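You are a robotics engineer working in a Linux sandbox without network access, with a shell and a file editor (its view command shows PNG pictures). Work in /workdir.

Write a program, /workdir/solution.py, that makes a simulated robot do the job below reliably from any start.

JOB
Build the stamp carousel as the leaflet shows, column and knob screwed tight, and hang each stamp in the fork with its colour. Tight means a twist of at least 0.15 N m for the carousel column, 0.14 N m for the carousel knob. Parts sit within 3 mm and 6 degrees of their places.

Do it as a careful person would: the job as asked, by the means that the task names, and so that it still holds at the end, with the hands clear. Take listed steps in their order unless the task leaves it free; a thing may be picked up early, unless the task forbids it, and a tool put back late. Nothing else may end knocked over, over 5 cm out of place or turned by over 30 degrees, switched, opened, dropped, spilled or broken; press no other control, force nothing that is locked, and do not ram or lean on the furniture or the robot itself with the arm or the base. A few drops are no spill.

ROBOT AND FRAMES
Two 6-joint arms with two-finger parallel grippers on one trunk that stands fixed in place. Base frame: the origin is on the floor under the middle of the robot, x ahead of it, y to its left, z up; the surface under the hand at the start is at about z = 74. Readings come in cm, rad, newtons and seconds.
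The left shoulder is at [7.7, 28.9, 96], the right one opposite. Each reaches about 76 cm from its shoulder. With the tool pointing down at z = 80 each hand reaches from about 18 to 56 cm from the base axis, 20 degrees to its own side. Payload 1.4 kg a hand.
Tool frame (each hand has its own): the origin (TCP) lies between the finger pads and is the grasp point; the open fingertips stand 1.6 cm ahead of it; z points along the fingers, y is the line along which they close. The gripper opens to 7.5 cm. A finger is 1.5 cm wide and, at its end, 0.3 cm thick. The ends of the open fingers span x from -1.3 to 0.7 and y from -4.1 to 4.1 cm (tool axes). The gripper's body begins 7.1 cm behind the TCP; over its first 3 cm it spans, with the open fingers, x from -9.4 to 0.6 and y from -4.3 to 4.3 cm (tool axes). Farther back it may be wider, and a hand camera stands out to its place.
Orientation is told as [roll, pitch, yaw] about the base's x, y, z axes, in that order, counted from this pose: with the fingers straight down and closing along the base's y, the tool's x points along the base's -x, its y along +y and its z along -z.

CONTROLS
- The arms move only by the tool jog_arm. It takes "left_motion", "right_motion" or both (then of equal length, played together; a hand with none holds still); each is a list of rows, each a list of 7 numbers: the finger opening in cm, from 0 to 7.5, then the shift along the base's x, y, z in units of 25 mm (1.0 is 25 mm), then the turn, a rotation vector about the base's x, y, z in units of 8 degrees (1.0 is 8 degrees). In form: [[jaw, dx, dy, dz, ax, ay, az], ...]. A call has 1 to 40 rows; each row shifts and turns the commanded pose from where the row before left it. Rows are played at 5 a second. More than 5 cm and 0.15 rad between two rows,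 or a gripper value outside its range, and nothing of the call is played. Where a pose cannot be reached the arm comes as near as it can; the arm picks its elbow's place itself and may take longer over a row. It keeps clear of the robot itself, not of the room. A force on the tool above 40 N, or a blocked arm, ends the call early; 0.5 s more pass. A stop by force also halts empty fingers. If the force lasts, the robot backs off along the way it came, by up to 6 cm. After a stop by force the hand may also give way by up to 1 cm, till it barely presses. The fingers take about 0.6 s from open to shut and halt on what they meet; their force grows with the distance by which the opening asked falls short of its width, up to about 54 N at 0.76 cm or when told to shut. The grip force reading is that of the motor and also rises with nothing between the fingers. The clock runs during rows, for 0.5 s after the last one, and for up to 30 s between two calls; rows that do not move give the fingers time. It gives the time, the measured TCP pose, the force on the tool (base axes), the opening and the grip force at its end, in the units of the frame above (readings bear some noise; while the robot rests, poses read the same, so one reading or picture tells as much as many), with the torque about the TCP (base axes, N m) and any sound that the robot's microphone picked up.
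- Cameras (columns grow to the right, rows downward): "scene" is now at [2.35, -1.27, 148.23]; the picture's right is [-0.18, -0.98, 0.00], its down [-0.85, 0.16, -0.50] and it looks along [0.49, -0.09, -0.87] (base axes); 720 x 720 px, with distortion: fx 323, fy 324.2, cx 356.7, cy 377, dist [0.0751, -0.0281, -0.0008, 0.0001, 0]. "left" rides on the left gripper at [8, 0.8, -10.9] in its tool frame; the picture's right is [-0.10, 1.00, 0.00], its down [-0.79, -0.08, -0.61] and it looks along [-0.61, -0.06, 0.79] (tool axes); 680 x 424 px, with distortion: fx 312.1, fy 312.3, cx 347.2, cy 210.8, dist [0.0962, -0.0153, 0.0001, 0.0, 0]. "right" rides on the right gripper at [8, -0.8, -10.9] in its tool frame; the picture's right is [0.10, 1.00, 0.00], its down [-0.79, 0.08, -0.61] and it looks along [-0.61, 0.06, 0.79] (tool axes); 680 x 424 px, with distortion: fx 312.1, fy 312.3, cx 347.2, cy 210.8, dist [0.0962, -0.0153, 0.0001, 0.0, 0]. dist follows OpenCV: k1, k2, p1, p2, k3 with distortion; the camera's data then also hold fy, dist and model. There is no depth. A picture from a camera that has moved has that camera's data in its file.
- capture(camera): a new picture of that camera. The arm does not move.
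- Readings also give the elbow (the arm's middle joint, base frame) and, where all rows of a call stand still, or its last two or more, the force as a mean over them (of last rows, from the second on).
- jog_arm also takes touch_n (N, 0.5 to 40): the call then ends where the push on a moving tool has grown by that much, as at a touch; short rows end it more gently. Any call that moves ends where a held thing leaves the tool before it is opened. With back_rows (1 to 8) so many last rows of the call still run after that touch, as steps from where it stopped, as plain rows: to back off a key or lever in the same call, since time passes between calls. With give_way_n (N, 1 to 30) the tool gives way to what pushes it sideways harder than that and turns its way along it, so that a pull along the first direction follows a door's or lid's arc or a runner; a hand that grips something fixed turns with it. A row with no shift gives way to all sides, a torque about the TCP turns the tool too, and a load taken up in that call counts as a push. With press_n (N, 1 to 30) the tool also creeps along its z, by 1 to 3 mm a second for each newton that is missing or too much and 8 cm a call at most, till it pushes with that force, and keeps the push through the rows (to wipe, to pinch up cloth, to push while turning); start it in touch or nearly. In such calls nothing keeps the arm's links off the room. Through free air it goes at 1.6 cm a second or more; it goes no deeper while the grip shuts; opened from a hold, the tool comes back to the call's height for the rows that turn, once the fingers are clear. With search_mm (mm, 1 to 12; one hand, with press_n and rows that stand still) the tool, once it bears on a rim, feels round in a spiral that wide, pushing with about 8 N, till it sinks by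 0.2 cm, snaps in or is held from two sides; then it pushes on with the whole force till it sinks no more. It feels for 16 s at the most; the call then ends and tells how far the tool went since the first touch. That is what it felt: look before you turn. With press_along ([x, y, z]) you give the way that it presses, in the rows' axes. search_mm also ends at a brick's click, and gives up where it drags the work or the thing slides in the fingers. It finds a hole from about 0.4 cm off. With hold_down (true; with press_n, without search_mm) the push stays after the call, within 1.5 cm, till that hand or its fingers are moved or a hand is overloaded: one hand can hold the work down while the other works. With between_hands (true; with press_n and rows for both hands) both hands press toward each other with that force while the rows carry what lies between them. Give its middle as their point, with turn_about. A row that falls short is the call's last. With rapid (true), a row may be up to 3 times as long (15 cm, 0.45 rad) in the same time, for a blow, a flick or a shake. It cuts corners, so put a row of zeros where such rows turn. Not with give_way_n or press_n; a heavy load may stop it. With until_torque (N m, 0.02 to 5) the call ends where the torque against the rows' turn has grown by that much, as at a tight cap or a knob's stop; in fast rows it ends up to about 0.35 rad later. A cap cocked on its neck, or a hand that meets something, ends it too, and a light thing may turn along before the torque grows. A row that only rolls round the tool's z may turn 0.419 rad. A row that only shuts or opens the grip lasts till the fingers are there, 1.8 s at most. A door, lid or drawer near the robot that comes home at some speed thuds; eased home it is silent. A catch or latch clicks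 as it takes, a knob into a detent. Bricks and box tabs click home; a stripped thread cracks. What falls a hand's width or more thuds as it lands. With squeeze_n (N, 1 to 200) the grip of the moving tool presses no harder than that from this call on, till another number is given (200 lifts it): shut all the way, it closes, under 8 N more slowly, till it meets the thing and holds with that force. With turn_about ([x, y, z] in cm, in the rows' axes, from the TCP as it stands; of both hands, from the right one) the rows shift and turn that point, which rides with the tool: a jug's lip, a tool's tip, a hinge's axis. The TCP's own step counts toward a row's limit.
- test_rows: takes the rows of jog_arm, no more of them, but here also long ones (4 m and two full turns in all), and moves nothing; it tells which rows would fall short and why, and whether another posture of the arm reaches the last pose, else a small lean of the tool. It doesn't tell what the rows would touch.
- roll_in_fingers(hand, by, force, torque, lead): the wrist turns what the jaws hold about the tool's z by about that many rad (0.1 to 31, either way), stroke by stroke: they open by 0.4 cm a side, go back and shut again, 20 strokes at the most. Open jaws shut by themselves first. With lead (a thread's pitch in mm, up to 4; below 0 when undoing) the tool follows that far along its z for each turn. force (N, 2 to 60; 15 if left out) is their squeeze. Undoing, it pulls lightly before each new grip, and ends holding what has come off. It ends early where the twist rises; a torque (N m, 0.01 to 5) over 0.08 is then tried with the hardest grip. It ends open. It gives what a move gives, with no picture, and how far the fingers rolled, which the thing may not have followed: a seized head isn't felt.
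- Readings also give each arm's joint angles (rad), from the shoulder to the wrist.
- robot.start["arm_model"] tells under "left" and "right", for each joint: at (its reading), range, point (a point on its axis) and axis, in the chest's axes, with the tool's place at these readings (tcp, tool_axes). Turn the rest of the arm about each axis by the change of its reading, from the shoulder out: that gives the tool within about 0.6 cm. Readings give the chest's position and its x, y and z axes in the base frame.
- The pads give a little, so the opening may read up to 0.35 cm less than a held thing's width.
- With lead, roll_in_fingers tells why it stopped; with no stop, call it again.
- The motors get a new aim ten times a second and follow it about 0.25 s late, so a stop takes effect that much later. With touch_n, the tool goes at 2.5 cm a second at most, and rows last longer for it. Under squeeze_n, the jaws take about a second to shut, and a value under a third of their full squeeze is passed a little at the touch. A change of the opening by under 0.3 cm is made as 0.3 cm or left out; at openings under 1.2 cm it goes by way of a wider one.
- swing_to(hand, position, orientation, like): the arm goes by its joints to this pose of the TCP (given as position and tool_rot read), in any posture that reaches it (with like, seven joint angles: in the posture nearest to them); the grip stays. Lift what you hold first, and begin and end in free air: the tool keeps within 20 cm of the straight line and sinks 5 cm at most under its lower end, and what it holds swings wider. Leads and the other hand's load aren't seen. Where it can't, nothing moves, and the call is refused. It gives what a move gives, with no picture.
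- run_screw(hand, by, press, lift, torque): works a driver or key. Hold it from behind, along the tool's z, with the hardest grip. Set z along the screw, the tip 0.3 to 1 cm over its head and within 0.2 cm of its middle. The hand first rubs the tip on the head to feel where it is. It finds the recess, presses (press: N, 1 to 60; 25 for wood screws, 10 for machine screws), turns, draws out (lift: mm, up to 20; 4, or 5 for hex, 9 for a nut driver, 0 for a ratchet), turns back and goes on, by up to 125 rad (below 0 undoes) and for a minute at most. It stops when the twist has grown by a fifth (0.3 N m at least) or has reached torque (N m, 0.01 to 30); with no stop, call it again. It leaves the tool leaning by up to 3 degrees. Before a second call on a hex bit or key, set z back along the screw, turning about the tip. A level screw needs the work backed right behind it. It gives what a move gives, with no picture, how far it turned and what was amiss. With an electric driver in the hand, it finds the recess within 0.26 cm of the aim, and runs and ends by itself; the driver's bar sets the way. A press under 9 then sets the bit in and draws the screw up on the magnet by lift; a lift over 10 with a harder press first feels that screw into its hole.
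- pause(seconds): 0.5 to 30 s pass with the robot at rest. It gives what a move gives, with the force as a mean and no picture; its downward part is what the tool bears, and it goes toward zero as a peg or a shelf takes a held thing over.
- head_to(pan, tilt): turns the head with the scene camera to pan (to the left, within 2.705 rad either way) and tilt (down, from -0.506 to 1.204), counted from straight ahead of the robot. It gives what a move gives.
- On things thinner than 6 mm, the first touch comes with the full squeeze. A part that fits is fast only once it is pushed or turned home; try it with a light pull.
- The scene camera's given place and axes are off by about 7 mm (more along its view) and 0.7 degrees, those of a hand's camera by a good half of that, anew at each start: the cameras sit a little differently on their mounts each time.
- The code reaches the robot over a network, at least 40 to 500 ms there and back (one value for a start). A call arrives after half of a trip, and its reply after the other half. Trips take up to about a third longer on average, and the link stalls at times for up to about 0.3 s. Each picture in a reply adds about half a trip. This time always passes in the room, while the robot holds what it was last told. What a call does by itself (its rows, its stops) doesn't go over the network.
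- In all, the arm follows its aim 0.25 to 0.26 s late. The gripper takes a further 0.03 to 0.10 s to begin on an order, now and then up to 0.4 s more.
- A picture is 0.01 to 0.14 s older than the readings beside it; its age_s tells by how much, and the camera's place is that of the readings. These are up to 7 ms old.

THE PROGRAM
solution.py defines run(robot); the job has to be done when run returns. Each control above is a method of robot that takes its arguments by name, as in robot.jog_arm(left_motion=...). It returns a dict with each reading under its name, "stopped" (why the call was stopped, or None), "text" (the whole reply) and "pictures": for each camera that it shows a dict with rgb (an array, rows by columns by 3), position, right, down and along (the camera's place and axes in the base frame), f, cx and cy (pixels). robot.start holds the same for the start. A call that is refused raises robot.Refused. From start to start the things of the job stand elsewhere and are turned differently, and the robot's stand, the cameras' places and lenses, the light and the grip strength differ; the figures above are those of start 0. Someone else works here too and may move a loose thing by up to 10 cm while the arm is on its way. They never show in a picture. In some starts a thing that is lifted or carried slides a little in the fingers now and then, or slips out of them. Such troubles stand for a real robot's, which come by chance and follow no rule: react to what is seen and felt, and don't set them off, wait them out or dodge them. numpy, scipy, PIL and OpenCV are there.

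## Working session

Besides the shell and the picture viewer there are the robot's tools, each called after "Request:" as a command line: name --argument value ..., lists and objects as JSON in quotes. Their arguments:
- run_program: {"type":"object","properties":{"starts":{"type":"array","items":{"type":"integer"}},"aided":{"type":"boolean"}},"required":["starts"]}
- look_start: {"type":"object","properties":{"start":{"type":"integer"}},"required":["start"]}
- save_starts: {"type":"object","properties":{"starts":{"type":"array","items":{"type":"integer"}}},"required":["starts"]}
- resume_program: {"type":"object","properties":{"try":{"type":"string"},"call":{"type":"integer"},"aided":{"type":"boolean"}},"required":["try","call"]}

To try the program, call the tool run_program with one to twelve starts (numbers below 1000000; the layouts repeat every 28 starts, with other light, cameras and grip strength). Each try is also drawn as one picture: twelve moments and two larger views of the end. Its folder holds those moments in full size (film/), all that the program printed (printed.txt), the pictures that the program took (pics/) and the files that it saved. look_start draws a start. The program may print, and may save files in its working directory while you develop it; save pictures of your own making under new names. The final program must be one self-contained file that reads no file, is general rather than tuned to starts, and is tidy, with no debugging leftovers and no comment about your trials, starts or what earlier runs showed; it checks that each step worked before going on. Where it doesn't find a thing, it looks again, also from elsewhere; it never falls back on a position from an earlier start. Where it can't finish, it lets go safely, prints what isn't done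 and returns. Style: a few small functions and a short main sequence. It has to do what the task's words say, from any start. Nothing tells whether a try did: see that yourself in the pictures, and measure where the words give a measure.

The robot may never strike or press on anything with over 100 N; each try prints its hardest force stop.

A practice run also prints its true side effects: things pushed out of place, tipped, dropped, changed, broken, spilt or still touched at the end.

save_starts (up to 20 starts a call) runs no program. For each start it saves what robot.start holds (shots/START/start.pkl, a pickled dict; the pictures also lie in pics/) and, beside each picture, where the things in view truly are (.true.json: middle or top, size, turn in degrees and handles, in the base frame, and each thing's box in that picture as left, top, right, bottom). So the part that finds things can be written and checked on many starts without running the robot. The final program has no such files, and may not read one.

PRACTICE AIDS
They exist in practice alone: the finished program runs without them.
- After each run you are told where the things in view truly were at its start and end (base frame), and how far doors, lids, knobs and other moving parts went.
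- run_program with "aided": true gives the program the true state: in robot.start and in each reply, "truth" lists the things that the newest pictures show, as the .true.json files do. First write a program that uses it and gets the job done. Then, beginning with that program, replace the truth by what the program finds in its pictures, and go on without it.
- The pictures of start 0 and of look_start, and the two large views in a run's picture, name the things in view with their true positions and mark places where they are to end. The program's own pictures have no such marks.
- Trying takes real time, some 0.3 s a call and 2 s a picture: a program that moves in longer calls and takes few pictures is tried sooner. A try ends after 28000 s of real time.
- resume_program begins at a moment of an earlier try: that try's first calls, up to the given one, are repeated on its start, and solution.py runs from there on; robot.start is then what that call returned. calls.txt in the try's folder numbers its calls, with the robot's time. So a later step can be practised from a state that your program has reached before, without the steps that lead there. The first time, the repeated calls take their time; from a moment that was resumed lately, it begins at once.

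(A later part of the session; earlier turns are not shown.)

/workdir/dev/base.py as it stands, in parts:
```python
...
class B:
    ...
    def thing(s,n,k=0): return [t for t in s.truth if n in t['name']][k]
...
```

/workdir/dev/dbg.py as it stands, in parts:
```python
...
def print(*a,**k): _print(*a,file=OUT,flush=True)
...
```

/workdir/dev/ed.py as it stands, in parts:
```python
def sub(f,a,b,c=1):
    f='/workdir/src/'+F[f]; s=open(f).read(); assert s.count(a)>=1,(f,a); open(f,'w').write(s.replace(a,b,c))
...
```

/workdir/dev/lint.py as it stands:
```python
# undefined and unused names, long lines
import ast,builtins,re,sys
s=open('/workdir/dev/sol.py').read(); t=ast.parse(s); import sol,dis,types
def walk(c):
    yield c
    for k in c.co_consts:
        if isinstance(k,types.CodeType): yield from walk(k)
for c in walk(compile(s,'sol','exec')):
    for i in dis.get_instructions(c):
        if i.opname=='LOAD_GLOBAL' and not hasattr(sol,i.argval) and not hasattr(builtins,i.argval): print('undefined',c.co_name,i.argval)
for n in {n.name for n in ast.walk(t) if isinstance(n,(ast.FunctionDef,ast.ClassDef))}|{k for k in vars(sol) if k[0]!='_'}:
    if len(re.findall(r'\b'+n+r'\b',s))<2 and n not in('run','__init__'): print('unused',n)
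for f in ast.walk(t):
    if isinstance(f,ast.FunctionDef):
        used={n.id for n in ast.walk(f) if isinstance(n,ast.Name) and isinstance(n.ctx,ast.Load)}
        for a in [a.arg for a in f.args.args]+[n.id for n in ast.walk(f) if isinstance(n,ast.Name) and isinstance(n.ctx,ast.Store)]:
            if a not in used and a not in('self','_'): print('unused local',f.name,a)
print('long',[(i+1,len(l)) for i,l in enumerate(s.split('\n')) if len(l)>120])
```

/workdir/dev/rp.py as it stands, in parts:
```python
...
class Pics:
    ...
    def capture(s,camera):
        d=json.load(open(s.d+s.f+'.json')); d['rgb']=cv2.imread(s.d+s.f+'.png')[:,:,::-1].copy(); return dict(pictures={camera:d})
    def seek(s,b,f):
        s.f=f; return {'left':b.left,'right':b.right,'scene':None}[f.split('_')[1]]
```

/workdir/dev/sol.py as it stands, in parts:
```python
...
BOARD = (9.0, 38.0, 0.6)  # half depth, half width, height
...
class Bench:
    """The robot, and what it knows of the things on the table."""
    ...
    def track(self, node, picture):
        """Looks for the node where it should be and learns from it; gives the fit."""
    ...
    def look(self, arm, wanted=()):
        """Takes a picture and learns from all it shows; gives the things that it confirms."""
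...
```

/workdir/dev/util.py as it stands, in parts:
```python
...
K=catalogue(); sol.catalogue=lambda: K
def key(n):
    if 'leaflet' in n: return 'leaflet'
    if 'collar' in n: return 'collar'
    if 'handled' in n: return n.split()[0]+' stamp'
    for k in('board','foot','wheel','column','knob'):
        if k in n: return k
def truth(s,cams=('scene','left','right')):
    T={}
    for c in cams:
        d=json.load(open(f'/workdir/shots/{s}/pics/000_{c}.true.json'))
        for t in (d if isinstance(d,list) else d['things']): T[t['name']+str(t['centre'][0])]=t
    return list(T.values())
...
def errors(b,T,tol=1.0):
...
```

```bash
cd /workdir; ls; diff -rq src src_032; wc -l solution.py; grep -n "def ground" -A45 src/d_bench.py; cat dev/t1.py; cat dev/rp.py
```

```text
dev
pics
runs
shots
solution.py
src
src_019
src_023
src_024
src_026
src_028
src_029
src_030
src_032
start0
view
1785 solution.py
60:    def ground(self, thing, pose):
61-        """The height at which the thing would rest there, and the spread of its pose."""
62-        if not thing.kind.width:
63-            return TABLE, [1.5, 2, .02, .002, .001, .05]
64-        if thing.name == "wheel":  # it may sit on its peg
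65-            return TABLE + 1, [.6, .6, .5, .04, .04, .08]
66-        skin, standing = thing.kind.shape.skin, not 1 < tilt(pose) < 2
67-        ends = self.on_board(apply(pose, [0 * UP, skin[:, Z].max() * UP]))
68-        reach = norm(skin[:, :2], axis=1).max()
69-        if ends.min() < 0.6 and ends.max() > -reach - 0.5:  # it may lean on the board's edge
70-            slant = .35 / reach if standing else .08
71-            return TABLE + .4, [.5, .5, .25, slant, slant, .13]
72-        wobble = (.02, .003, .003) if standing else (.08, .04, .04)
73-        return TABLE + BOARD[Z] * (ends[0] > 0), [.4, .4, *wobble, .13]
74-
75-    def guesses(self, thing, picture, rests):
76-        """The most promising poses for the thing from all over the table, each with its parent and spread."""
77-        def laid(rest, point, height):
78-            pivot = apply(rest, [thing.pivot])[0]
79-            return shift(*(eye + (point - eye) * (height + pivot[Z] - eye[Z]) / (point[Z] - eye[Z]) - pivot)) @ rest
80-
81-        eye = picture.camera.pose[:3, 3]
82-        alike = picture.likeness(thing.kind.paint[0][2])
83-        step = 0.25 if thing.kind.shape.ball[1] < 8 else 0.5
84-        points = grid(np.arange(19, 76 if thing.kind.width else 90, step), np.arange(-57, 57, step),
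85-                      [TABLE + .3 + apply(rests[0], [thing.pivot])[0, Z]])
86-        pixels = picture.project(EYE, points)
87-        points = points[(picture.lookup(cv2.dilate(alike, np.ones((15, 15)))[None], 0, pixels[:, None]) > 0.25)
88-                        & picture.inside(pixels) | (thing.name == "board")]
89-        points = points[picture.in_view(thing, EYE, points) & (unit(eye - points)[:, Z] > 0.4 * bool(thing.kind.width))]
90-        tiles = points[:, :2] // 7 @ [100, 1]
91-        ranked = []
92-        for tile in (points[tiles == number] for number in np.unique(tiles)):
93-            middle = tile.mean(0)
94-            moves = picture.project(EYE, tile) - picture.project(EYE, [middle])
95-            scores = np.array([picture.promise(thing, laid(rest, middle, TABLE + .3), moves, alike) for rest in rests])
96-            ranked.append((scores.max(), [(rests[i], tile[scores[i].argmax()]) for i in np.argsort(-scores.max(1))]))
97-        ranked.sort(key=lambda entry: -entry[0])
98-        least = 0.45 if thing.kind.paint[0][2] in PLAIN else 0.65
99-        for score, choices in ranked[:5]:
100-            if score <= max(least, 0.8 * ranked[0][0]):
101-                break
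102-            for rest, point in (3 * choices)[:16 if thing.name == "wheel" else 3]:
103-                height, spread = self.ground(thing, laid(rest, point, TABLE + .3))
104-                yield None, laid(rest, point, height), spread
105-
from rp import *
p=Pics('032_start124',124); b=Bench(p); g=b.things['green stamp']
def st(f): print(f,'green',bool(g.shape),centre('stamp',g.pose).round(1),'tilt %d'%np.degrees(tilt(g.pose)),'credit %.2f rec %.2f'%(g.credit,g.record))
b.look(p.seek(b,'007_scene'),b.things.values()); st('007')
for f,h in (('010_left','011_left'),('013_right','014_right')):
    a=p.seek(b,f); b.track(a.tool,b.capture(a)); p.seek(b,h); b.look(a,[t for t in b.things.values() if t.kind.width or not t.shape]); st(h)
print(errors(b,truth(12)))
for n,t in b.things.items():
    if t.kind.width and t is not g: t.forget()
for a in b.arms: a.tool.shape=hand_shape(7.5)
old=Picture.fit
def fit(s,node,*a):
    f=old(s,node,*a)
    if node is g and f.pose is not None: C.append('%s t%d %.2f/%.1f'%(centre('stamp',f.pose)[:2].round().astype(int),np.degrees(tilt(f.pose)),f.quality,f.shown))
    return f
Picture.fit=fit
for f in ('829_right','830_left'): b.capture(p.seek(b,f))
pickle.dump([(n.given,n.error) for n in b.belief.nodes],open('t1.pkl','wb'))
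for f in p.F:
    if 827<=int(f.split('_')[0])<=868: C=[]; b.look(p.seek(b,f),[g]); st(f); print('    ',*C)
# replay the saved pictures of a run without log
from util import *
import os
class Pics:
    Refused=KeyError
    def __init__(s,run,layout):
        s.d=f'/workdir/runs/{run}/pics/'; s.F=sorted((f[:-4] for f in os.listdir(s.d) if f.endswith('.png')),key=lambda f:int(f.split('_')[0]))
        s.start=pickle.load(open(f'/workdir/shots/{layout}/start.pkl','rb'))
    def capture(s,camera):
        d=json.load(open(s.d+s.f+'.json')); d['rgb']=cv2.imread(s.d+s.f+'.png')[:,:,::-1].copy(); return dict(pictures={camera:d})
    def seek(s,b,f):
        s.f=f; return {'left':b.left,'right':b.right,'scene':None}[f.split('_')[1]]
```

```bash
cd /workdir; cat src/d_bench.py
```

```text
# ---------------------------------------------------------------- finding things

LOOKOUTS = [(27, 36, 97, -15, 0), (40, 25, 97, 3, 13), (36, 8, 96, -15, 10), (27, 22, 92, -50, -5), (38, 44, 94, 10, 0)]
BALANCED = (0, 4, 1, 5, 2, 6, 3, 7)  # the forks in opposite pairs, so that the wheel stays level
PLAINLY = 0.6  # a thing shows plainly if more than this share of its outline does
TIPPING = 0.6  # a thing that is tilted by more than this has fallen
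LOOSE = (.2, .2, .5, .04, .04, .1)  # the spread of a part that has been left on its base unfinished


def credit(thing, fit):
    """How well the fit bears the thing out: a half-hidden outline counts less, and so does an unlikely pose."""
    if fit.pose is None:
        return 0.
    fallen = (tilt(fit.pose) > TIPPING) * (0.04 if thing.handled or "stamp" in thing.name else 0.22)
    astray = np.clip(0.01 * (norm((fit.pose - thing.left_at)[:2, 3]) - 12), 0, 0.15) if thing.handled else 0
    return fit.quality - 0.4 * max(0, 0.85 - fit.shown) - fallen - astray


class Bench:
    """The robot, and what it knows of the things on the table."""

    def __init__(self, robot):
        self.robot, self.belief = robot, Belief()
        self.left, self.right = self.arms = [Arm(robot, self.belief, side) for side in ("left", "right")]
        self.head = Node(self.belief, spread=(.45, .45, .7, .009, .009, .009))
        self.things = {name: Thing(self.belief, name, kind) for name, kind in catalogue().items()}
        self.stamps = [self.things[STAMP_COLOURS[i] + " stamp"] for i in BALANCED]
        self.ghosts = []  # things with the places where a close look has not found them

    def capture(self, arm):
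        """A picture from the arm's camera, or with no arm from the head's."""
        name = arm.side if arm else "scene"
        data = self.robot.capture(camera=name)["pictures"][name]
        if arm:
            arm.take_pose(camera_pose(data) @ inv(arm.camera.given))
        else:
            self.head.given = camera_pose(data)
        return Picture(data, arm.camera if arm else self.head)

    def expected(self, node, picture):
        """How the node fits the picture about where it should be."""
        slope = self.belief.sensitivity(node, picture.camera)
        return picture.fit(node, node.shape, node.pose, slope @ self.belief.cov @ slope.T)

    def track(self, node, picture):
        """Looks for the node where it should be and learns from it; gives the fit."""
        fit = self.expected(node, picture)
        if fit.quality > FAIR:
            self.belief.update(node, picture.camera, fit)
            if node in self.stamps:
                signs = np.array([picture.label_sign(node, side) for side in node.pose @ SIDES])
                node.signs = np.where(abs(signs) > .9 * abs(node.signs), signs, node.signs)
        return fit

    def on_board(self, points):
        """How far the points lie within the board's edge."""
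        board = self.things["board"]
        return (BOARD[:2] - abs(apply(inv(board.pose), points)[:, :2])).min(1) - (0 if board.shape else np.inf)

    def ground(self, thing, pose):
        """The height at which the thing would rest there, and the spread of its pose."""
        if not thing.kind.width:
            return TABLE, [1.5, 2, .02, .002, .001, .05]
        if thing.name == "wheel":  # it may sit on its peg
            return TABLE + 1, [.6, .6, .5, .04, .04, .08]
        skin, standing = thing.kind.shape.skin, not 1 < tilt(pose) < 2
        ends = self.on_board(apply(pose, [0 * UP, skin[:, Z].max() * UP]))
        reach = norm(skin[:, :2], axis=1).max()
        if ends.min() < 0.6 and ends.max() > -reach - 0.5:  # it may lean on the board's edge
            slant = .35 / reach if standing else .08
            return TABLE + .4, [.5, .5, .25, slant, slant, .13]
        wobble = (.02, .003, .003) if standing else (.08, .04, .04)
        return TABLE + BOARD[Z] * (ends[0] > 0), [.4, .4, *wobble, .13]

    def guesses(self, thing, picture, rests):
        """The most promising poses for the thing from all over the table, each with its parent and spread."""
        def laid(rest, point, height):
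            pivot = apply(rest, [thing.pivot])[0]
            return shift(*(eye + (point - eye) * (height + pivot[Z] - eye[Z]) / (point[Z] - eye[Z]) - pivot)) @ rest

        eye = picture.camera.pose[:3, 3]
        alike = picture.likeness(thing.kind.paint[0][2])
        step = 0.25 if thing.kind.shape.ball[1] < 8 else 0.5
        points = grid(np.arange(19, 76 if thing.kind.width else 90, step), np.arange(-57, 57, step),
                      [TABLE + .3 + apply(rests[0], [thing.pivot])[0, Z]])
        pixels = picture.project(EYE, points)
        points = points[(picture.lookup(cv2.dilate(alike, np.ones((15, 15)))[None], 0, pixels[:, None]) > 0.25)
                        & picture.inside(pixels) | (thing.name == "board")]
        points = points[picture.in_view(thing, EYE, points) & (unit(eye - points)[:, Z] > 0.4 * bool(thing.kind.width))]
        tiles = points[:, :2] // 7 @ [100, 1]
        ranked = []
        for tile in (points[tiles == number] for number in np.unique(tiles)):
            middle = tile.mean(0)
            moves = picture.project(EYE, tile) - picture.project(EYE, [middle])
            scores = np.array([picture.promise(thing, laid(rest, middle, TABLE + .3), moves, alike) for rest in rests])
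            ranked.append((scores.max(), [(rests[i], tile[scores[i].argmax()]) for i in np.argsort(-scores.max(1))]))
        ranked.sort(key=lambda entry: -entry[0])
        least = 0.45 if thing.kind.paint[0][2] in PLAIN else 0.65
        for score, choices in ranked[:5]:
            if score <= max(least, 0.8 * ranked[0][0]):
                break
            for rest, point in (3 * choices)[:16 if thing.name == "wheel" else 3]:
                height, spread = self.ground(thing, laid(rest, point, TABLE + .3))
                yield None, laid(rest, point, height), spread

    def homes(self, thing):
        """The poses on the carousel at which the thing may have been left, each with its parent and spread."""
        return [(thing.base, thing.home @ rest, LOOSE) for rest in thing.kind.rests
                if thing.handled and thing.kind.base and tilt(rest) < 1]

    def ruled_out(self, thing, pose, claim):
        """Whether the thing is known to be elsewhere, or the place is another part's or has twice proved empty."""
        pivot = apply(pose, [thing.pivot])
        if thing.certain and claim < thing.record and norm(apply(thing.pose, [thing.pivot]) - pivot) > 4:
            return True
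        for other in self.things.values():
            if other.shape and other.kind.width and other is not thing:
                gap = norm(apply(other.pose, other.shape.skin) - pivot, axis=1).min()
                if other.kind.paint == thing.kind.paint and gap < .8 or other.credit > claim + 0.1 and gap < 1:
                    return True
        return claim < SURE and sum(ghost is thing and norm(place - pivot) < 1.5 for ghost, place in self.ghosts) > 1

    def search(self, thing, picture):
        """Looks for the thing all over the picture; tells whether it fits somewhere better than where it was."""
        best, found = max(thing.credit + 0.04, GOOD), None
        anywhere = [self.guesses(thing, picture, list(rests)) for _, rests in groupby(thing.kind.rests, tilt)]
        for guesses in (self.homes(thing), *anywhere):
            for parent, pose, spread in guesses if best < 0.76 else ():
                fit = picture.fit(thing, thing.kind.shape, pose, thing.doubt(pose, spread))
                claim = credit(thing, fit) + 0.1 * bool(parent)
                if claim > best and (parent or not self.ruled_out(thing, fit.pose, claim)):
                    best, found = claim, (parent, fit.pose, spread)
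        if found:
            gaps = norm(((found[1] @ SIDES)[:, None] - thing.pose @ SIDES)[..., 3], axis=2)
            thing.signs = (gaps < .9 * bool(thing.shape)) @ thing.signs
            thing.shape, thing.credit, thing.record = thing.kind.shape, best, best
            thing.put(*found)
            self.track(thing, picture)
        return bool(found)

    def refind(self, thing, arm, poses, spread, least=GOOD):
        """Looks for a held or mounted thing that has slid or turned to one of the poses."""
        picture, back = self.capture(arm), inv(thing.parent.pose)
        fits = (picture.fit(thing, thing.shape, pose, thing.doubt(back @ pose, spread)) for pose in poses)
        fit = max((fit for fit in fits if fit.shown > .3), key=lambda fit: fit.quality, default=UNSEEN)
        if fit.quality > least and fit.quality > self.expected(thing, picture).quality + .12:
            thing.put(thing.parent, fit.pose, spread)
            self.track(thing, picture)

    def look(self, arm, wanted=()):
        """Takes a picture and learns from all it shows; gives the things that it confirms."""
        def smallness(thing):
            return not thing.kind.width, norm((thing.pose - picture.camera.pose)[:3, 3]) / thing.shape.skin[:, X].max()

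        picture = self.capture(arm)
        seen, missed = set(), set()
        for thing in sorted((thing for thing in self.things.values() if thing.shape), key=smallness):
            fit = self.track(thing, picture)
            thing.shown = fit.shown
            if fit.quality > FAIR:
                seen.add(thing)
            if fit.shown > PLAINLY:
                thing.credit = credit(thing, fit)
                thing.record = max(thing.record, thing.credit)
                if thing not in seen and thing.kind.width:
                    missed.add(thing)
        for thing in self.things.values():
            if (thing in missed or thing in wanted and thing.credit < 0.75) and not thing.parent:
                if self.search(thing, picture):
                    seen.add(thing)
        return seen

    def other(self, arm):
        return self.right if arm is self.left else self.left

    def loads(self):
        return [(arm, thing) for arm in self.arms for thing in self.things.values() if thing.parent is arm.tool]

    def free_spot(self, thing, centre, distance):
        """A level place with room around it, about so far from the centre."""
        clutter = np.vstack([apply(other.pose, other.shape.skin) for other in self.things.values()
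                             if other.shape and other is not thing])
        spots = grid(np.arange(29, 60), np.arange(-42, 43), [TABLE])
        inward, size = self.on_board(spots), thing.kind.shape.ball[1]
        clutter = clutter[clutter[:, Z] > TABLE + 1]
        headroom = cKDTree(clutter).query(spots + 7 * UP)[0]
        level = np.minimum(abs(inward), cKDTree(clutter[:, :2]).query(spots[:, :2])[0])
        cost = (abs(norm(spots[:, :2] - centre, axis=1) - distance) + 0.3 * (10 + size / 2 - headroom).clip(0) ** 2
                + 4 * (size + 2.5 - level).clip(0) ** 2)
        return shift(*spots[cost.argmin()] + UP * BOARD[Z] * (inward[cost.argmin()] > 0))

    def hunt(self, thing):
        """Looks for the thing from one place after the other, till a hand's camera bears it out."""
        for lookout in LOOKOUTS:
            for arm in sorted(self.arms, key=lambda arm: -arm.sign * thing.pose[Y, 3]):
                self.park(self.other(arm))
                if travel(arm, arm.posture(*lookout)):
                    self.look(None, [thing])
                if thing in self.look(arm, [thing]) and thing.credit > SURE:
                    return
        if not thing.shape:
            raise Setback("it is nowhere to be seen")

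    def park(self, arm):
        if travel(arm, arm.posture(*LOOKOUTS[0])):
            with suppress(self.robot.Refused):
                arm.realign()

    def survey(self):
        """Finds everything with the head's camera and calibrates both arms on it."""
        self.robot.head_to(pan=0, tilt=1.05)
        for arm in self.arms:
            self.park(arm)
        self.look(None, self.things.values())
        for arm in self.arms:
            travel(arm, arm.posture(*LOOKOUTS[1]))
            self.track(arm.tool, self.capture(arm))
            self.look(arm, [thing for thing in self.things.values() if thing.kind.width or not thing.shape])
```

```bash
cd /workdir; ls dev; cat dev/util.py; nproc
```

```text
D.pkl
D1.pkl
D2.2.pkl
base.py
build.sh
cal1.py
cal2.py
cal3.py
cal4.pkl
cal4.py
cal5.py
cal6.py
cal7.py
cal7_1.pkl
cal7_2.2.pkl
cal8.py
cams4.pkl
col.pkl
col.py
dbg.py
det.py
det2.py
det3.py
det4.py
det5.py
det6.py
det7.py
dims.py
ds.py
e1.py
ed.py
ev.py
ex2.py
extra.py
f1.txt
f2.py
f2.txt
f3.py
f4.py
fake.py
fin.py
fing.py
fing2.py
fing3.py
fr.py
hg.py
hs.py
hs2.pkl
hs2.py
hs3.py
hv.py
kin0.py
kp.py
kp2.py
lab.npy
lab.py
leaf.py
lf.py
lg.py
lint.py
mont.py
mount.pkl
mounts.pkl
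mv.py
mv2.sh
oor.py
osc.py
osc2.py
ov0.py
pl.py
pl2.py
plot.py
qq.pkl
rp.py
se.py
se2.pkl
se2.py
sol.py
sp.py
sp2.npy
sp2.py
sp3.npy
sp3.py
sp4.npy
sp4.py
sp5.py
st.py
state.py
sv.py
sy.py
t1.pkl
t1.py
t10.py
t11.py
t2.py
t3.py
t4.py
t5.py
t6.py
t7.py
t8.py
t9.py
tab.py
tq.py
tq2.py
tq3.py
util.py
vis.py
vw.py
x1.py
x2.py
x3.py
x4.py
x5.py
z1.py
zoom.py
import sys,pickle,json,glob,time; sys.path.insert(0,'/workdir/dev')
from sol import *
import sol
np.set_printoptions(precision=2,suppress=True,linewidth=190)
K=catalogue(); sol.catalogue=lambda: K
def key(n):
    if 'leaflet' in n: return 'leaflet'
    if 'collar' in n: return 'collar'
    if 'handled' in n: return n.split()[0]+' stamp'
    for k in('board','foot','wheel','column','knob'):
        if k in n: return k
def truth(s,cams=('scene','left','right')):
    T={}
    for c in cams:
        d=json.load(open(f'/workdir/shots/{s}/pics/000_{c}.true.json'))
        for t in (d if isinstance(d,list) else d['things']): T[t['name']+str(t['centre'][0])]=t
    return list(T.values())
MID={'board':.3,'foot':1.7,'wheel':1.1,'column':6.8,'knob':1.0,'collar':.6,'stamp':3.2}
def centre(name,pose): return apply(pose,[[8,0,13.3] if name=='leaflet' else [0,0,MID[name.split()[-1]]]])[0]
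def overlay(pic,nodes,k=1):
    im=cv2.resize((pic.rgb[:,:,::-1]**.8*255).astype(np.uint8),None,fx=k,fy=k,interpolation=cv2.INTER_CUBIC)
    for n in nodes:
        if not n.shape: continue
        P=pic.outline(n,n.shape,n.pose)[0][:,0] if isinstance(n,Thing) or n is pic.camera.parent else n.shape.skin
        for u in pic.project(n.pose,P):
            if pic.inside(u): cv2.circle(im,(int((u[0]+.5)*k),int((u[1]+.5)*k)),0 if k<2 else 1,(0,255,0) if isinstance(n,Thing) else (0,0,255),-1)
    return im
class Still:
    def __init__(s,n): s.start=pickle.load(open(f'/workdir/shots/{n}/start.pkl','rb'))
    def capture(s,camera): return s.start
def load(run):
    L=pickle.load(open(glob.glob(f'/workdir/runs/{run}/log.pkl')[0],'rb'))
    return L
def dec(r): return dict(r,pictures={c:dict(p,rgb=cv2.imdecode(p['rgb'],1)) for c,p in r['pictures'].items()})
class Tape:
    Refused=KeyError
    def __init__(s,L): s.L=L; s.start=dec(L[0]['reply']); s.i=0
    def seek(s,b,i):
        s.i=i; r=[e['reply'] for e in s.L[:i] if 'left_position' in e['reply']][-1]
        for a in b.arms: a.read(r)
        return {'left':b.left,'right':b.right,'scene':None}[s.L[i]['args']['camera']]
    def capture(s,camera): return dec(s.L[s.i]['reply'])
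def errors(b,T,tol=1.0):
    out=[];E={}
    for n,th in b.things.items():
        c=[t for t in T if key(t['name'])==(n if 'collar' not in n else 'collar')]
        if not th.shape: out.append(n.split()[0]+':MISS'); continue
        if not c: continue
        t=min(c,key=lambda t:norm(centre(n,th.pose)-t['centre']))
        dy=(np.degrees(np.arctan2(th.pose[1,0],th.pose[0,0]))-t['yaw']+45)%90-45 if 'stamp' in n and t['tilt']<40 else (np.degrees(np.arctan2(th.pose[1,0],th.pose[0,0]))-t['yaw']+180)%360-180 if n=='wheel' else 0
        E[n]=(centre(n,th.pose)-t['centre']+[0,0,.9*(n=='board')],np.degrees(tilt(th.pose))-t['tilt'],dy)
    m=np.median([e[0] for e in E.values()],0)*[1,1,0]
    for n,(e,dt,dy) in E.items():
        if norm(e-m)>tol*(1+2*(n=='leaflet')) or abs(dt)>10 or abs(dy)>10: out.append(f'{n.split()[0]}:{norm(e-m):.1f}/{dt:.0f}/{dy:.0f}')
    return ' '.join(out)
def revive(L,i):
    S=pickle.loads(L[i]['snap']); b=Bench(Tape(L)); N=b.belief.nodes; b.belief.cov=S['cov']
    for n,(p,g,e,sh,c) in zip(N,S['nodes']):
        n.parent=None if p is None else N[p]; n.given=g; n.error=e
        if isinstance(n,Thing): n.shape=n.kind.shape if sh else None; n.credit=c
    for a,d in zip(b.arms,S['arms']): a.__dict__.update(d)
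    return b
def stage(b,e):
    """Sets the bench as it was believed after this look; gives the picture."""
    E=e['est']
    for n,t in b.things.items():
        t.shape=t.kind.shape if n in E['things'] else None; t.parent=None; t.error=EYE
        if t.shape: t.given=E['things'][n][0]
    for a in b.arms:
        P,tool,gap=E['arms'][a.side]
        for l,p in zip(a.links,P): l.parent=None; l.given=p
        a.tool.parent=None; a.tool.given=tool; a.tool.shape=hand_shape(round(gap,1))
    c=e['args']['camera']; cam={'left':b.left.camera,'right':b.right.camera,'scene':b.head}[c]; cam.given=inv(cam.parent.pose)@E['cam'] if cam.parent else E['cam']
    return Picture(dec(e['reply'])['pictures'][c],cam)
2
```

```bash
cd /workdir/dev; cat > t2.py <<'E'
from util import *
for s in range(28):
    T=truth(s); B=[t for t in T if key(t['name'])=='board'][0]
    c=np.array(B['centre']); a=np.radians(B['yaw'])
    for t in T:
        if 3<t['tilt']<60:
            d=np.array(t['centre'])-c; l=np.array([np.cos(a)*d[0]+np.sin(a)*d[1],-np.sin(a)*d[0]+np.cos(a)*d[1]])
            print(s,key(t['name']),t['centre'],'tilt',t['tilt'],'yaw',t['yaw'],'local',l.round(1),'in',(BOARD[:2]-abs(l)).min().round(2), B['yaw'])
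print(BOARD)
E
python t2.py; grep -n "pivot" ../src/*.py | head -20; cat det7.py | head -40
```

```text
1 teal stamp [54.4, 46.1, 77.4] tilt 17 yaw 118.0 local [-40.1   3.4] in -31.1 -90.0
1 knob [61.1, -11.8, 75.4] tilt 16 yaw -23.0 local [17.8 10.1] in -8.8 -90.0
2 collar [65.9, -28.7, 74.9] tilt 21 yaw -112.0 local [24.7  9.9] in -15.7 -90.0
2 blue stamp [66.5, -34.7, 77.5] tilt 13 yaw 133.0 local [30.7 10.5] in -21.7 -90.0
4 knob [60.8, -8.5, 75.5] tilt 18 yaw 175.0 local [9.5 9.8] in -0.5 -90.0
5 blue stamp [56.6, -38.1, 77.6] tilt 17 yaw -40.0 local [39.1  5.6] in -30.1 -90.0
5 knob [60.9, -16.7, 75.4] tilt 17 yaw 149.0 local [17.7  9.9] in -8.7 -90.0
6 collar [55.5, -28.0, 74.9] tilt 18 yaw -48.0 local [39.  -0.5] in -30.0 -90.0
7 knob [58.6, -42.5, 75.5] tilt 23 yaw -30.0 local [38.5  2.6] in -29.5 -90.0
8 blue stamp [61.6, -28.1, 77.4] tilt 14 yaw -22.0 local [39.1 10.6] in -30.1 -90.0
../src/b_see.py:38:    name, pivot = None, (0, 0, 0)
../src/b_see.py:62:        """The covariance for a spread that is given along the parent's axes and about the pivot."""
../src/b_see.py:63:        carry = adjoint(shift(*self.pivot)) @ np.kron(np.eye(2), local[:3, :3].T)
../src/b_see.py:84:        self.name, self.kind, self.pivot = name, kind, kind.paint[0][0]
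../src/d_bench.py:78:            pivot = apply(rest, [thing.pivot])[0]
../src/d_bench.py:79:            return shift(*(eye + (point - eye) * (height + pivot[Z] - eye[Z]) / (point[Z] - eye[Z]) - pivot)) @ rest
../src/d_bench.py:85:                      [TABLE + .3 + apply(rests[0], [thing.pivot])[0, Z]])
../src/d_bench.py:113:        pivot = apply(pose, [thing.pivot])
../src/d_bench.py:114:        if thing.certain and claim < thing.record and norm(apply(thing.pose, [thing.pivot]) - pivot) > 4:
../src/d_bench.py:118:                gap = norm(apply(other.pose, other.shape.skin) - pivot, axis=1).min()
../src/d_bench.py:121:        return claim < SURE and sum(ghost is thing and norm(place - pivot) < 1.5 for ghost, place in self.ghosts) > 1
../src/e_job.py:52:    taking += 20 * around.hidden(thing, apply(start, [thing.pivot]), there @ BACK)
../src/e_job.py:124:            bench.ghosts.append((thing, apply(before, [thing.pivot])))
../src/e_job.py:229:        return norm(apply(other.pose, [other.pivot]) - apply(thing.pose, [thing.pivot]))
from util import *
ims=[]
for s in (1,3,10,4):
    L=load(f'009_start{s}'); tp=Tape(L); b=Bench(tp); I=[i for i,e in enumerate(L) if e['name']=='capture']
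    oc=Picture.off_colour; Picture.off_colour=lambda *a:0; sol.GOOD=.4
    for j in (0,7,8):
        arm=tp.seek(b,I[j]); seen=b.look(arm,[t for t in b.things.values() if t.name in('foot','board','wheel')]); pic=b.capture(arm)
        t=b.things['foot']
        if not t.shape: ims.append(np.zeros((300,300,3),np.uint8)); continue
        u=pic.project(t.pose,[[0,0,.6]])[0]; k=300/(17*pic.focal[0]/norm((t.pose-pic.camera.pose)[:3,3])); M=np.array([[k,0,150-u[0]*k],[0,k,150-u[1]*k]])
        im=(cv2.warpAffine(pic.rgb/pic.white*.8,M,(300,300),flags=cv2.INTER_CUBIC)[:,:,::-1].clip(0,1)**.7*255).astype(np.uint8).copy()
        for v in pic.project(t.pose,pic.outline(t,t.shape,t.pose)[0][:,0]): cv2.circle(im,tuple((M@[*v,1]).round().astype(int).tolist()),0,(0,255,0),-1)
        c=pic.sample(pic.rgb,pic.project(t.pose,[[3,0,1.2]])[None])[0,0]/pic.white
        cv2.putText(im,'%.2f %.2f %s'%(t.credit,oc(pic,t,t.pose),c),(2,12),0,.4,(0,0,255)); ims.append(im)
    Picture.off_colour=oc
cv2.imwrite('/workdir/view/a.png',np.hstack([np.vstack(ims[i:i+3]) for i in range(0,len(ims),3)]))Traceback (most recent call last):
  File "/workdir/dev/t2.py", line 3, in <module>
    T=truth(s); B=[t for t in T if key(t['name'])=='board'][0]
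                  ~~~~~~~~~~~~~~~~~~~~~~~~~~~~~~~~~~~~~~~~~^^^
IndexError: list index out of range
```

```bash
cd /workdir/dev; cat > t2.py <<'E'
from util import *
for s in range(28):
    T=truth(s); B=[t for t in T if key(t['name'])=='board']
    if not B: B=[t for t in T if key(t['name'])=='foot']
    c=np.array(B[0]['centre'])
    for t in T:
        if 3<t['tilt']<60:
            l=(np.array(t['centre'])-c)[:2]
            print(s,key(t['name']),t['centre'],'tilt',t['tilt'],'yaw',t['yaw'],'local',l.round(1),'in',(BOARD[:2]-abs(l)).min().round(2))
print(K['green stamp'].paint[0][0], K['knob'].paint[0][0])
E
python t2.py; cat det2.py; sed -n 95,135p ../src/e_job.py
```

```text
1 teal stamp [54.4, 46.1, 77.4] tilt 17 yaw 118.0 local [ 3.4 40.1] in -2.1
1 knob [61.1, -11.8, 75.4] tilt 16 yaw -23.0 local [ 10.1 -17.8] in -1.1
2 collar [65.9, -28.7, 74.9] tilt 21 yaw -112.0 local [  9.9 -24.7] in -0.9
2 blue stamp [66.5, -34.7, 77.5] tilt 13 yaw 133.0 local [ 10.5 -30.7] in -1.5
4 knob [60.8, -8.5, 75.5] tilt 18 yaw 175.0 local [ 9.8 -9.5] in -0.8
5 blue stamp [56.6, -38.1, 77.6] tilt 17 yaw -40.0 local [  5.6 -39.1] in -1.1
5 knob [60.9, -16.7, 75.4] tilt 17 yaw 149.0 local [  9.9 -17.7] in -0.9
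6 collar [55.5, -28.0, 74.9] tilt 18 yaw -48.0 local [ -0.5 -39. ] in -1.0
7 knob [58.6, -42.5, 75.5] tilt 23 yaw -30.0 local [  2.6 -38.5] in -0.5
8 blue stamp [61.6, -28.1, 77.4] tilt 14 yaw -22.0 local [ 10.6 -39.1] in -1.6
12 green stamp [40.0, 32.1, 77.5] tilt 20 yaw 151.0 local [-11.   36.1] in -2.0
12 blue stamp [47.7, -43.4, 77.6] tilt 14 yaw -40.0 local [ -3.3 -39.4] in -1.4
13 knob [60.7, -20.2, 75.5] tilt 19 yaw 102.0 local [  9.7 -16.2] in -0.7
17 teal stamp [54.1, 30.7, 77.5] tilt 12 yaw -135.0 local [ 3.1 39.7] in -1.7
17 blue stamp [61.4, -17.1, 77.5] tilt 14 yaw -132.0 local [10.4 -8.1] in -1.4
18 teal stamp [58.0, 36.1, 77.4] tilt 16 yaw -158.0 local [ 2.  40.1] in -2.1
21 knob [60.2, -42.1, 75.5] tilt 21 yaw 166.0 local [  9.2 -38.1] in -0.2
24 teal stamp [54.5, 35.5, 77.5] tilt 14 yaw -37.0 local [ 3.5 39.5] in -1.5
26 knob [61.1, -23.1, 75.4] tilt 15 yaw -94.0 local [ 10.1 -19.1] in -1.1
27 teal stamp [54.0, 31.2, 77.4] tilt 14 yaw -21.0 local [ 3.  40.2] in -2.2
(0, 0, 5.4) (0, 0, 1)
from util import *
ims=[]
for s in (sys.argv[1:] or [1,2,3,4,5,10,16,20]):
    L=load(f'009_start{s}'); tp=Tape(L); b=Bench(tp); I=[i for i,e in enumerate(L) if e['name']=='capture']
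    T=list({t['name']+str(t['centre'][0]):t for i in I for t in L[i]['reply']['truth']}.values())
    for j in (0,2,7):
        arm=tp.seek(b,I[j]); t0=time.time(); seen=b.look(arm,[t for t in b.things.values() if j==0 or t.kind.width or not t.shape])
        if j in(0,7): print(s,j,'%.1fs'%(time.time()-t0),len(seen),errors(b,T),'\n   ',' '.join('%s %.2f/%.2f'%(t.name[:3],*t.__dict__.pop('dbg')) for t in b.things.values() if hasattr(t,'dbg')))
        if j in(0,2,7): im=overlay(b.capture(arm),list(b.things.values())+([arm.tool] if arm else [])); ims.append(im if arm else im[120:544,20:700])
cv2.imwrite('/workdir/view/a.png',np.vstack([np.hstack(ims[i:i+3]) for i in range(0,min(len(ims),9),3)]))
    ways = np.array([[spot @ rest] for spot in spots for rest in rests])
    return Goal(ways, SQUARE) if len(rests) > 1 and "stamp" in thing.name else Goal(ways)


def plan_pick(bench, thing, goal):
    """A plan for the goal, or else for a stop on the table, upright or lying, from which the goal is nearer."""
    goals, options = [goal], plans(bench, thing, thing.pose, [goal])
    for rests in stages(thing):
        if len(rests) and not thing.parent and min(plan.costs[0] for plan in options) > 15 + REGRIP * len(goals):
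            stop = stops(bench, thing, rests)
            onward = [np.min([plan.costs for plan in plans(bench, thing, settled(thing, place), goals)], axis=0)
                      for place, in stop.ways]
            goals.append(stop._replace(tolls=stop.tolls + REGRIP + onward))
            options += plans(bench, thing, thing.pose, goals[-1:])
    best = min(options, key=lambda plan: plan.costs[0])
    if best.costs[0] == np.inf:
        raise HemmedIn("no hand can get at it")
    return best


def grab(bench, thing, goal):
    """Grips the thing; gives the plan that its grasp was chosen for."""
    for _ in range(5):
        plan, before = plan_pick(bench, thing, goal), thing.pose
        arm = plan.arm
        bench.park(bench.other(arm))
        arm.jaw = opening_for(thing)
        travel(arm, arm.solve(before @ plan.grasp @ BACK))
        if thing not in bench.look(arm, [thing]) and not thing.certain:
            bench.ghosts.append((thing, apply(before, [thing.pivot])))
            thing.forget()
            raise Setback("it isn't where it was")
        if norm(untwist(inv(before) @ thing.pose) * [1, 1, 1, 5, 5, 5]) < 1.5:
            break
    else:
        raise Setback("it can't be made out from close by")
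    arm.straight(thing.pose @ plan.grasp @ shift(z=-2.2), thing.pose @ plan.grasp)
    bench.look(arm)
    if norm((thing.pose @ plan.grasp - arm.tool.pose)[:3, 3]) > 2:
        arm.straight(arm.tool.pose @ BACK)
        raise Setback("it has moved")
```

```bash
cd /workdir/dev; cat ed.py; cat build.sh; PYTHONPATH=. python - <<'E'
from ed import *
sub('d','''        reach = norm(skin[:, :2], axis=1).max()
        if ends.min() < 0.6 and ends.max() > -reach - 0.5:  # it may lean on the board's edge
''','''        reach, overhang = norm(skin[:, :2], axis=1).max(), 0.5 + 0.3 * thing.pivot[Z] * standing
        if ends.min() < 0.6 and ends.max() > -reach - overhang:  # it may lean on the board's edge
''')
E
./build.sh final; python lint.py; time python t1.py 2>&1 | head -30
```

```text
def sub(f,a,b,c=1):
    f='/workdir/src/'+F[f]; s=open(f).read(); assert s.count(a)>=1,(f,a); open(f,'w').write(s.replace(a,b,c))
def between(f,a,b,new):
    f='/workdir/src/'+F[f]; s=open(f).read(); i=s.index(a); j=s.index(b,i+1) if b else len(s); open(f,'w').write(s[:i]+new+s[j:])
F=dict(a='a_geo.py',b='b_see.py',c='c_arm.py',d='d_bench.py',e='e_job.py')
#!/bin/sh
cd /workdir; cat src/a_geo.py src/b_see.py src/c_arm.py src/d_bench.py src/e_job.py > dev/sol.py
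if [ "$1" = final ]; then cp dev/sol.py solution.py; else cat dev/sol.py $1 dev/dbg.py > solution.py; fi
python3 -c "import ast;ast.parse(open('/workdir/solution.py').read())"; wc -l dev/sol.py
1785 dev/sol.py
long []
007 green True [39.6 32.6 77.4] tilt 19 credit 0.93 rec 0.93
011_left green True [39.6 32.6 77.5] tilt 19 credit 0.56 rec 0.93
014_right green True [39.6 32.5 77.5] tilt 19 credit 0.56 rec 0.93
leaflet:MISS
827_scene green True [39.6 32.6 77.5] tilt 19 credit 0.90 rec 0.93
     [40 33] t19 0.90/1.0
828_scene green True [39.6 32.6 77.4] tilt 19 credit 0.91 rec 0.93
     [40 33] t19 0.91/1.0
829_right green True [39.6 32.6 77.4] tilt 19 credit 0.91 rec 0.93
    
830_left green True [39.6 32.6 77.5] tilt 19 credit 0.81 rec 0.93
     [40 33] t19 0.81/1.0
832_scene green True [39.6 32.6 77.5] tilt 19 credit 0.89 rec 0.93
     [40 33] t19 0.89/1.0
833_right green True [39.6 32.6 77.5] tilt 19 credit 0.89 rec 0.93
    
837_scene green True [39.6 32.6 77.5] tilt 19 credit 0.91 rec 0.93
     [40 33] t19 0.91/1.0
838_left green True [39.6 32.6 77.5] tilt 19 credit 0.91 rec 0.93
     [40 33] t19 0.82/0.5
842_scene green True [39.6 32.6 77.5] tilt 19 credit 0.91 rec 0.93
     [40 33] t19 0.91/1.0
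843_right green True [39.7 32.6 77.5] tilt 19 credit 0.86 rec 0.93
     [40 33] t19 0.90/0.8
847_scene green True [39.7 32.6 77.5] tilt 19 credit 0.91 rec 0.93
     [40 33] t19 0.91/1.0
848_left green True [39.7 32.6 77.5] tilt 19 credit 0.91 rec 0.93
    
852_scene green True [39.7 32.6 77.5] tilt 19 credit 0.91 rec 0.93
     [40 33] t19 0.90/0.6
real	0m17.306s
user	0m24.021s
sys	0m0.224s
```

```bash
cd /workdir/dev; ls ../runs | awk -F_ '{print $1}' | uniq -c | tail -12; ls ../runs/030_start95/pics | sort -n | head -14; ls ../runs/027_start40/pics | sort -n | head -14
cat > t3.py <<'E'
from rp import *
for run in sys.argv[1:]:
    n=int(run.split('start')[1]); p=Pics(run,n%28); b=Bench(p)
    F=[f for f in p.F if not f.startswith('000')][:5]
    b.look(p.seek(b,F[0]),b.things.values())
    for f,h in (F[1:3],F[3:5]):
        a=p.seek(b,f); b.track(a.tool,b.capture(a)); p.seek(b,h); b.look(a,[t for t in b.things.values() if t.kind.width or not t.shape])
    print(run,n%28,errors(b,truth(n%28)),flush=True)
E
export OMP_NUM_THREADS=1 OPENBLAS_NUM_THREADS=1
R=$(ls ../runs | grep -E '^0(27|29|30|32)_'); echo $R | wc -w
(time python t3.py $(echo $R | cut -d' ' -f1-24)) > f1.txt 2>&1 &
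(time python t3.py $(echo $R | cut -d' ' -f25-)) > f2.txt 2>&1; wait; cat f1.txt f2.txt
```

```text
     12 021
      3 022
     12 023
     12 024
     12 025
      4 026
     12 027
     12 028
     12 029
     12 030
      1 031
     12 032
000_left.json
000_left.png
000_right.json
000_right.png
000_scene.json
000_scene.png
007_scene.json
007_scene.png
010_left.json
010_left.png
011_left.json
011_left.png
014_right.json
014_right.png
000_left.json
000_left.png
000_right.json
000_right.png
000_scene.json
000_scene.png
007_scene.json
007_scene.png
010_left.json
010_left.png
011_left.json
011_left.png
013_right.json
013_right.png
48
027_start21 21 leaflet:MISS
027_start22 22 board:2.4/0/0
027_start23 23 
027_start24 24 teal:MISS
027_start25 25 
027_start26 26 
027_start27 27 
027_start39 11 purple:0.0/0/11 knob:0.2/14/0
027_start40 12 
027_start41 13 
027_start42 14 knob:MISS
027_start8 8 board:MISS blue:0.5/-14/-2
029_start44 16 
029_start45 17 
029_start46 18 red:MISS teal:MISS
029_start47 19 green:MISS yellow:73.2/90/-30
029_start48 20 
029_start57 1 
029_start58 2 
029_start60 4 green:MISS
029_start62 6 
029_start63 7 knob:0.4/19/0
029_start66 10 
029_start71 15 

real	5m45.053s
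user	5m39.774s
sys	0m1.950s
030_start105 21 leaflet:MISS red:1.3/0/2 green:65.9/81/-23 teal:1.1/0/7 knob:0.3/22/0
030_start106 22 board:6.1/0/0 yellow:69.7/3/13
030_start108 24 
030_start109 25 second:0.2/11/0
030_start111 27 leaflet:MISS
030_start84 0 
030_start87 3 teal:MISS
030_start89 5 leaflet:MISS blue:59.5/78/28
030_start92 8 board:MISS blue:0.6/-14/-3
030_start93 9 
030_start95 11 knob:0.3/35/0
030_start97 13 pink:1.2/7/28
032_start113 1 teal:0.6/0/-27
032_start114 2 board:MISS red:MISS blue:0.4/-13/-4 second:1.0/68/0
032_start116 4 
032_start118 6 
032_start119 7 
032_start122 10 
032_start123 11 
032_start124 12 leaflet:MISS green:0.6/-1/-30
032_start126 14 knob:0.8/45/0
032_start131 19 green:MISS yellow:72.2/30/-33
032_start135 23 
032_start138 26 

real	5m43.070s
user	5m38.892s
sys	0m1.368s
```

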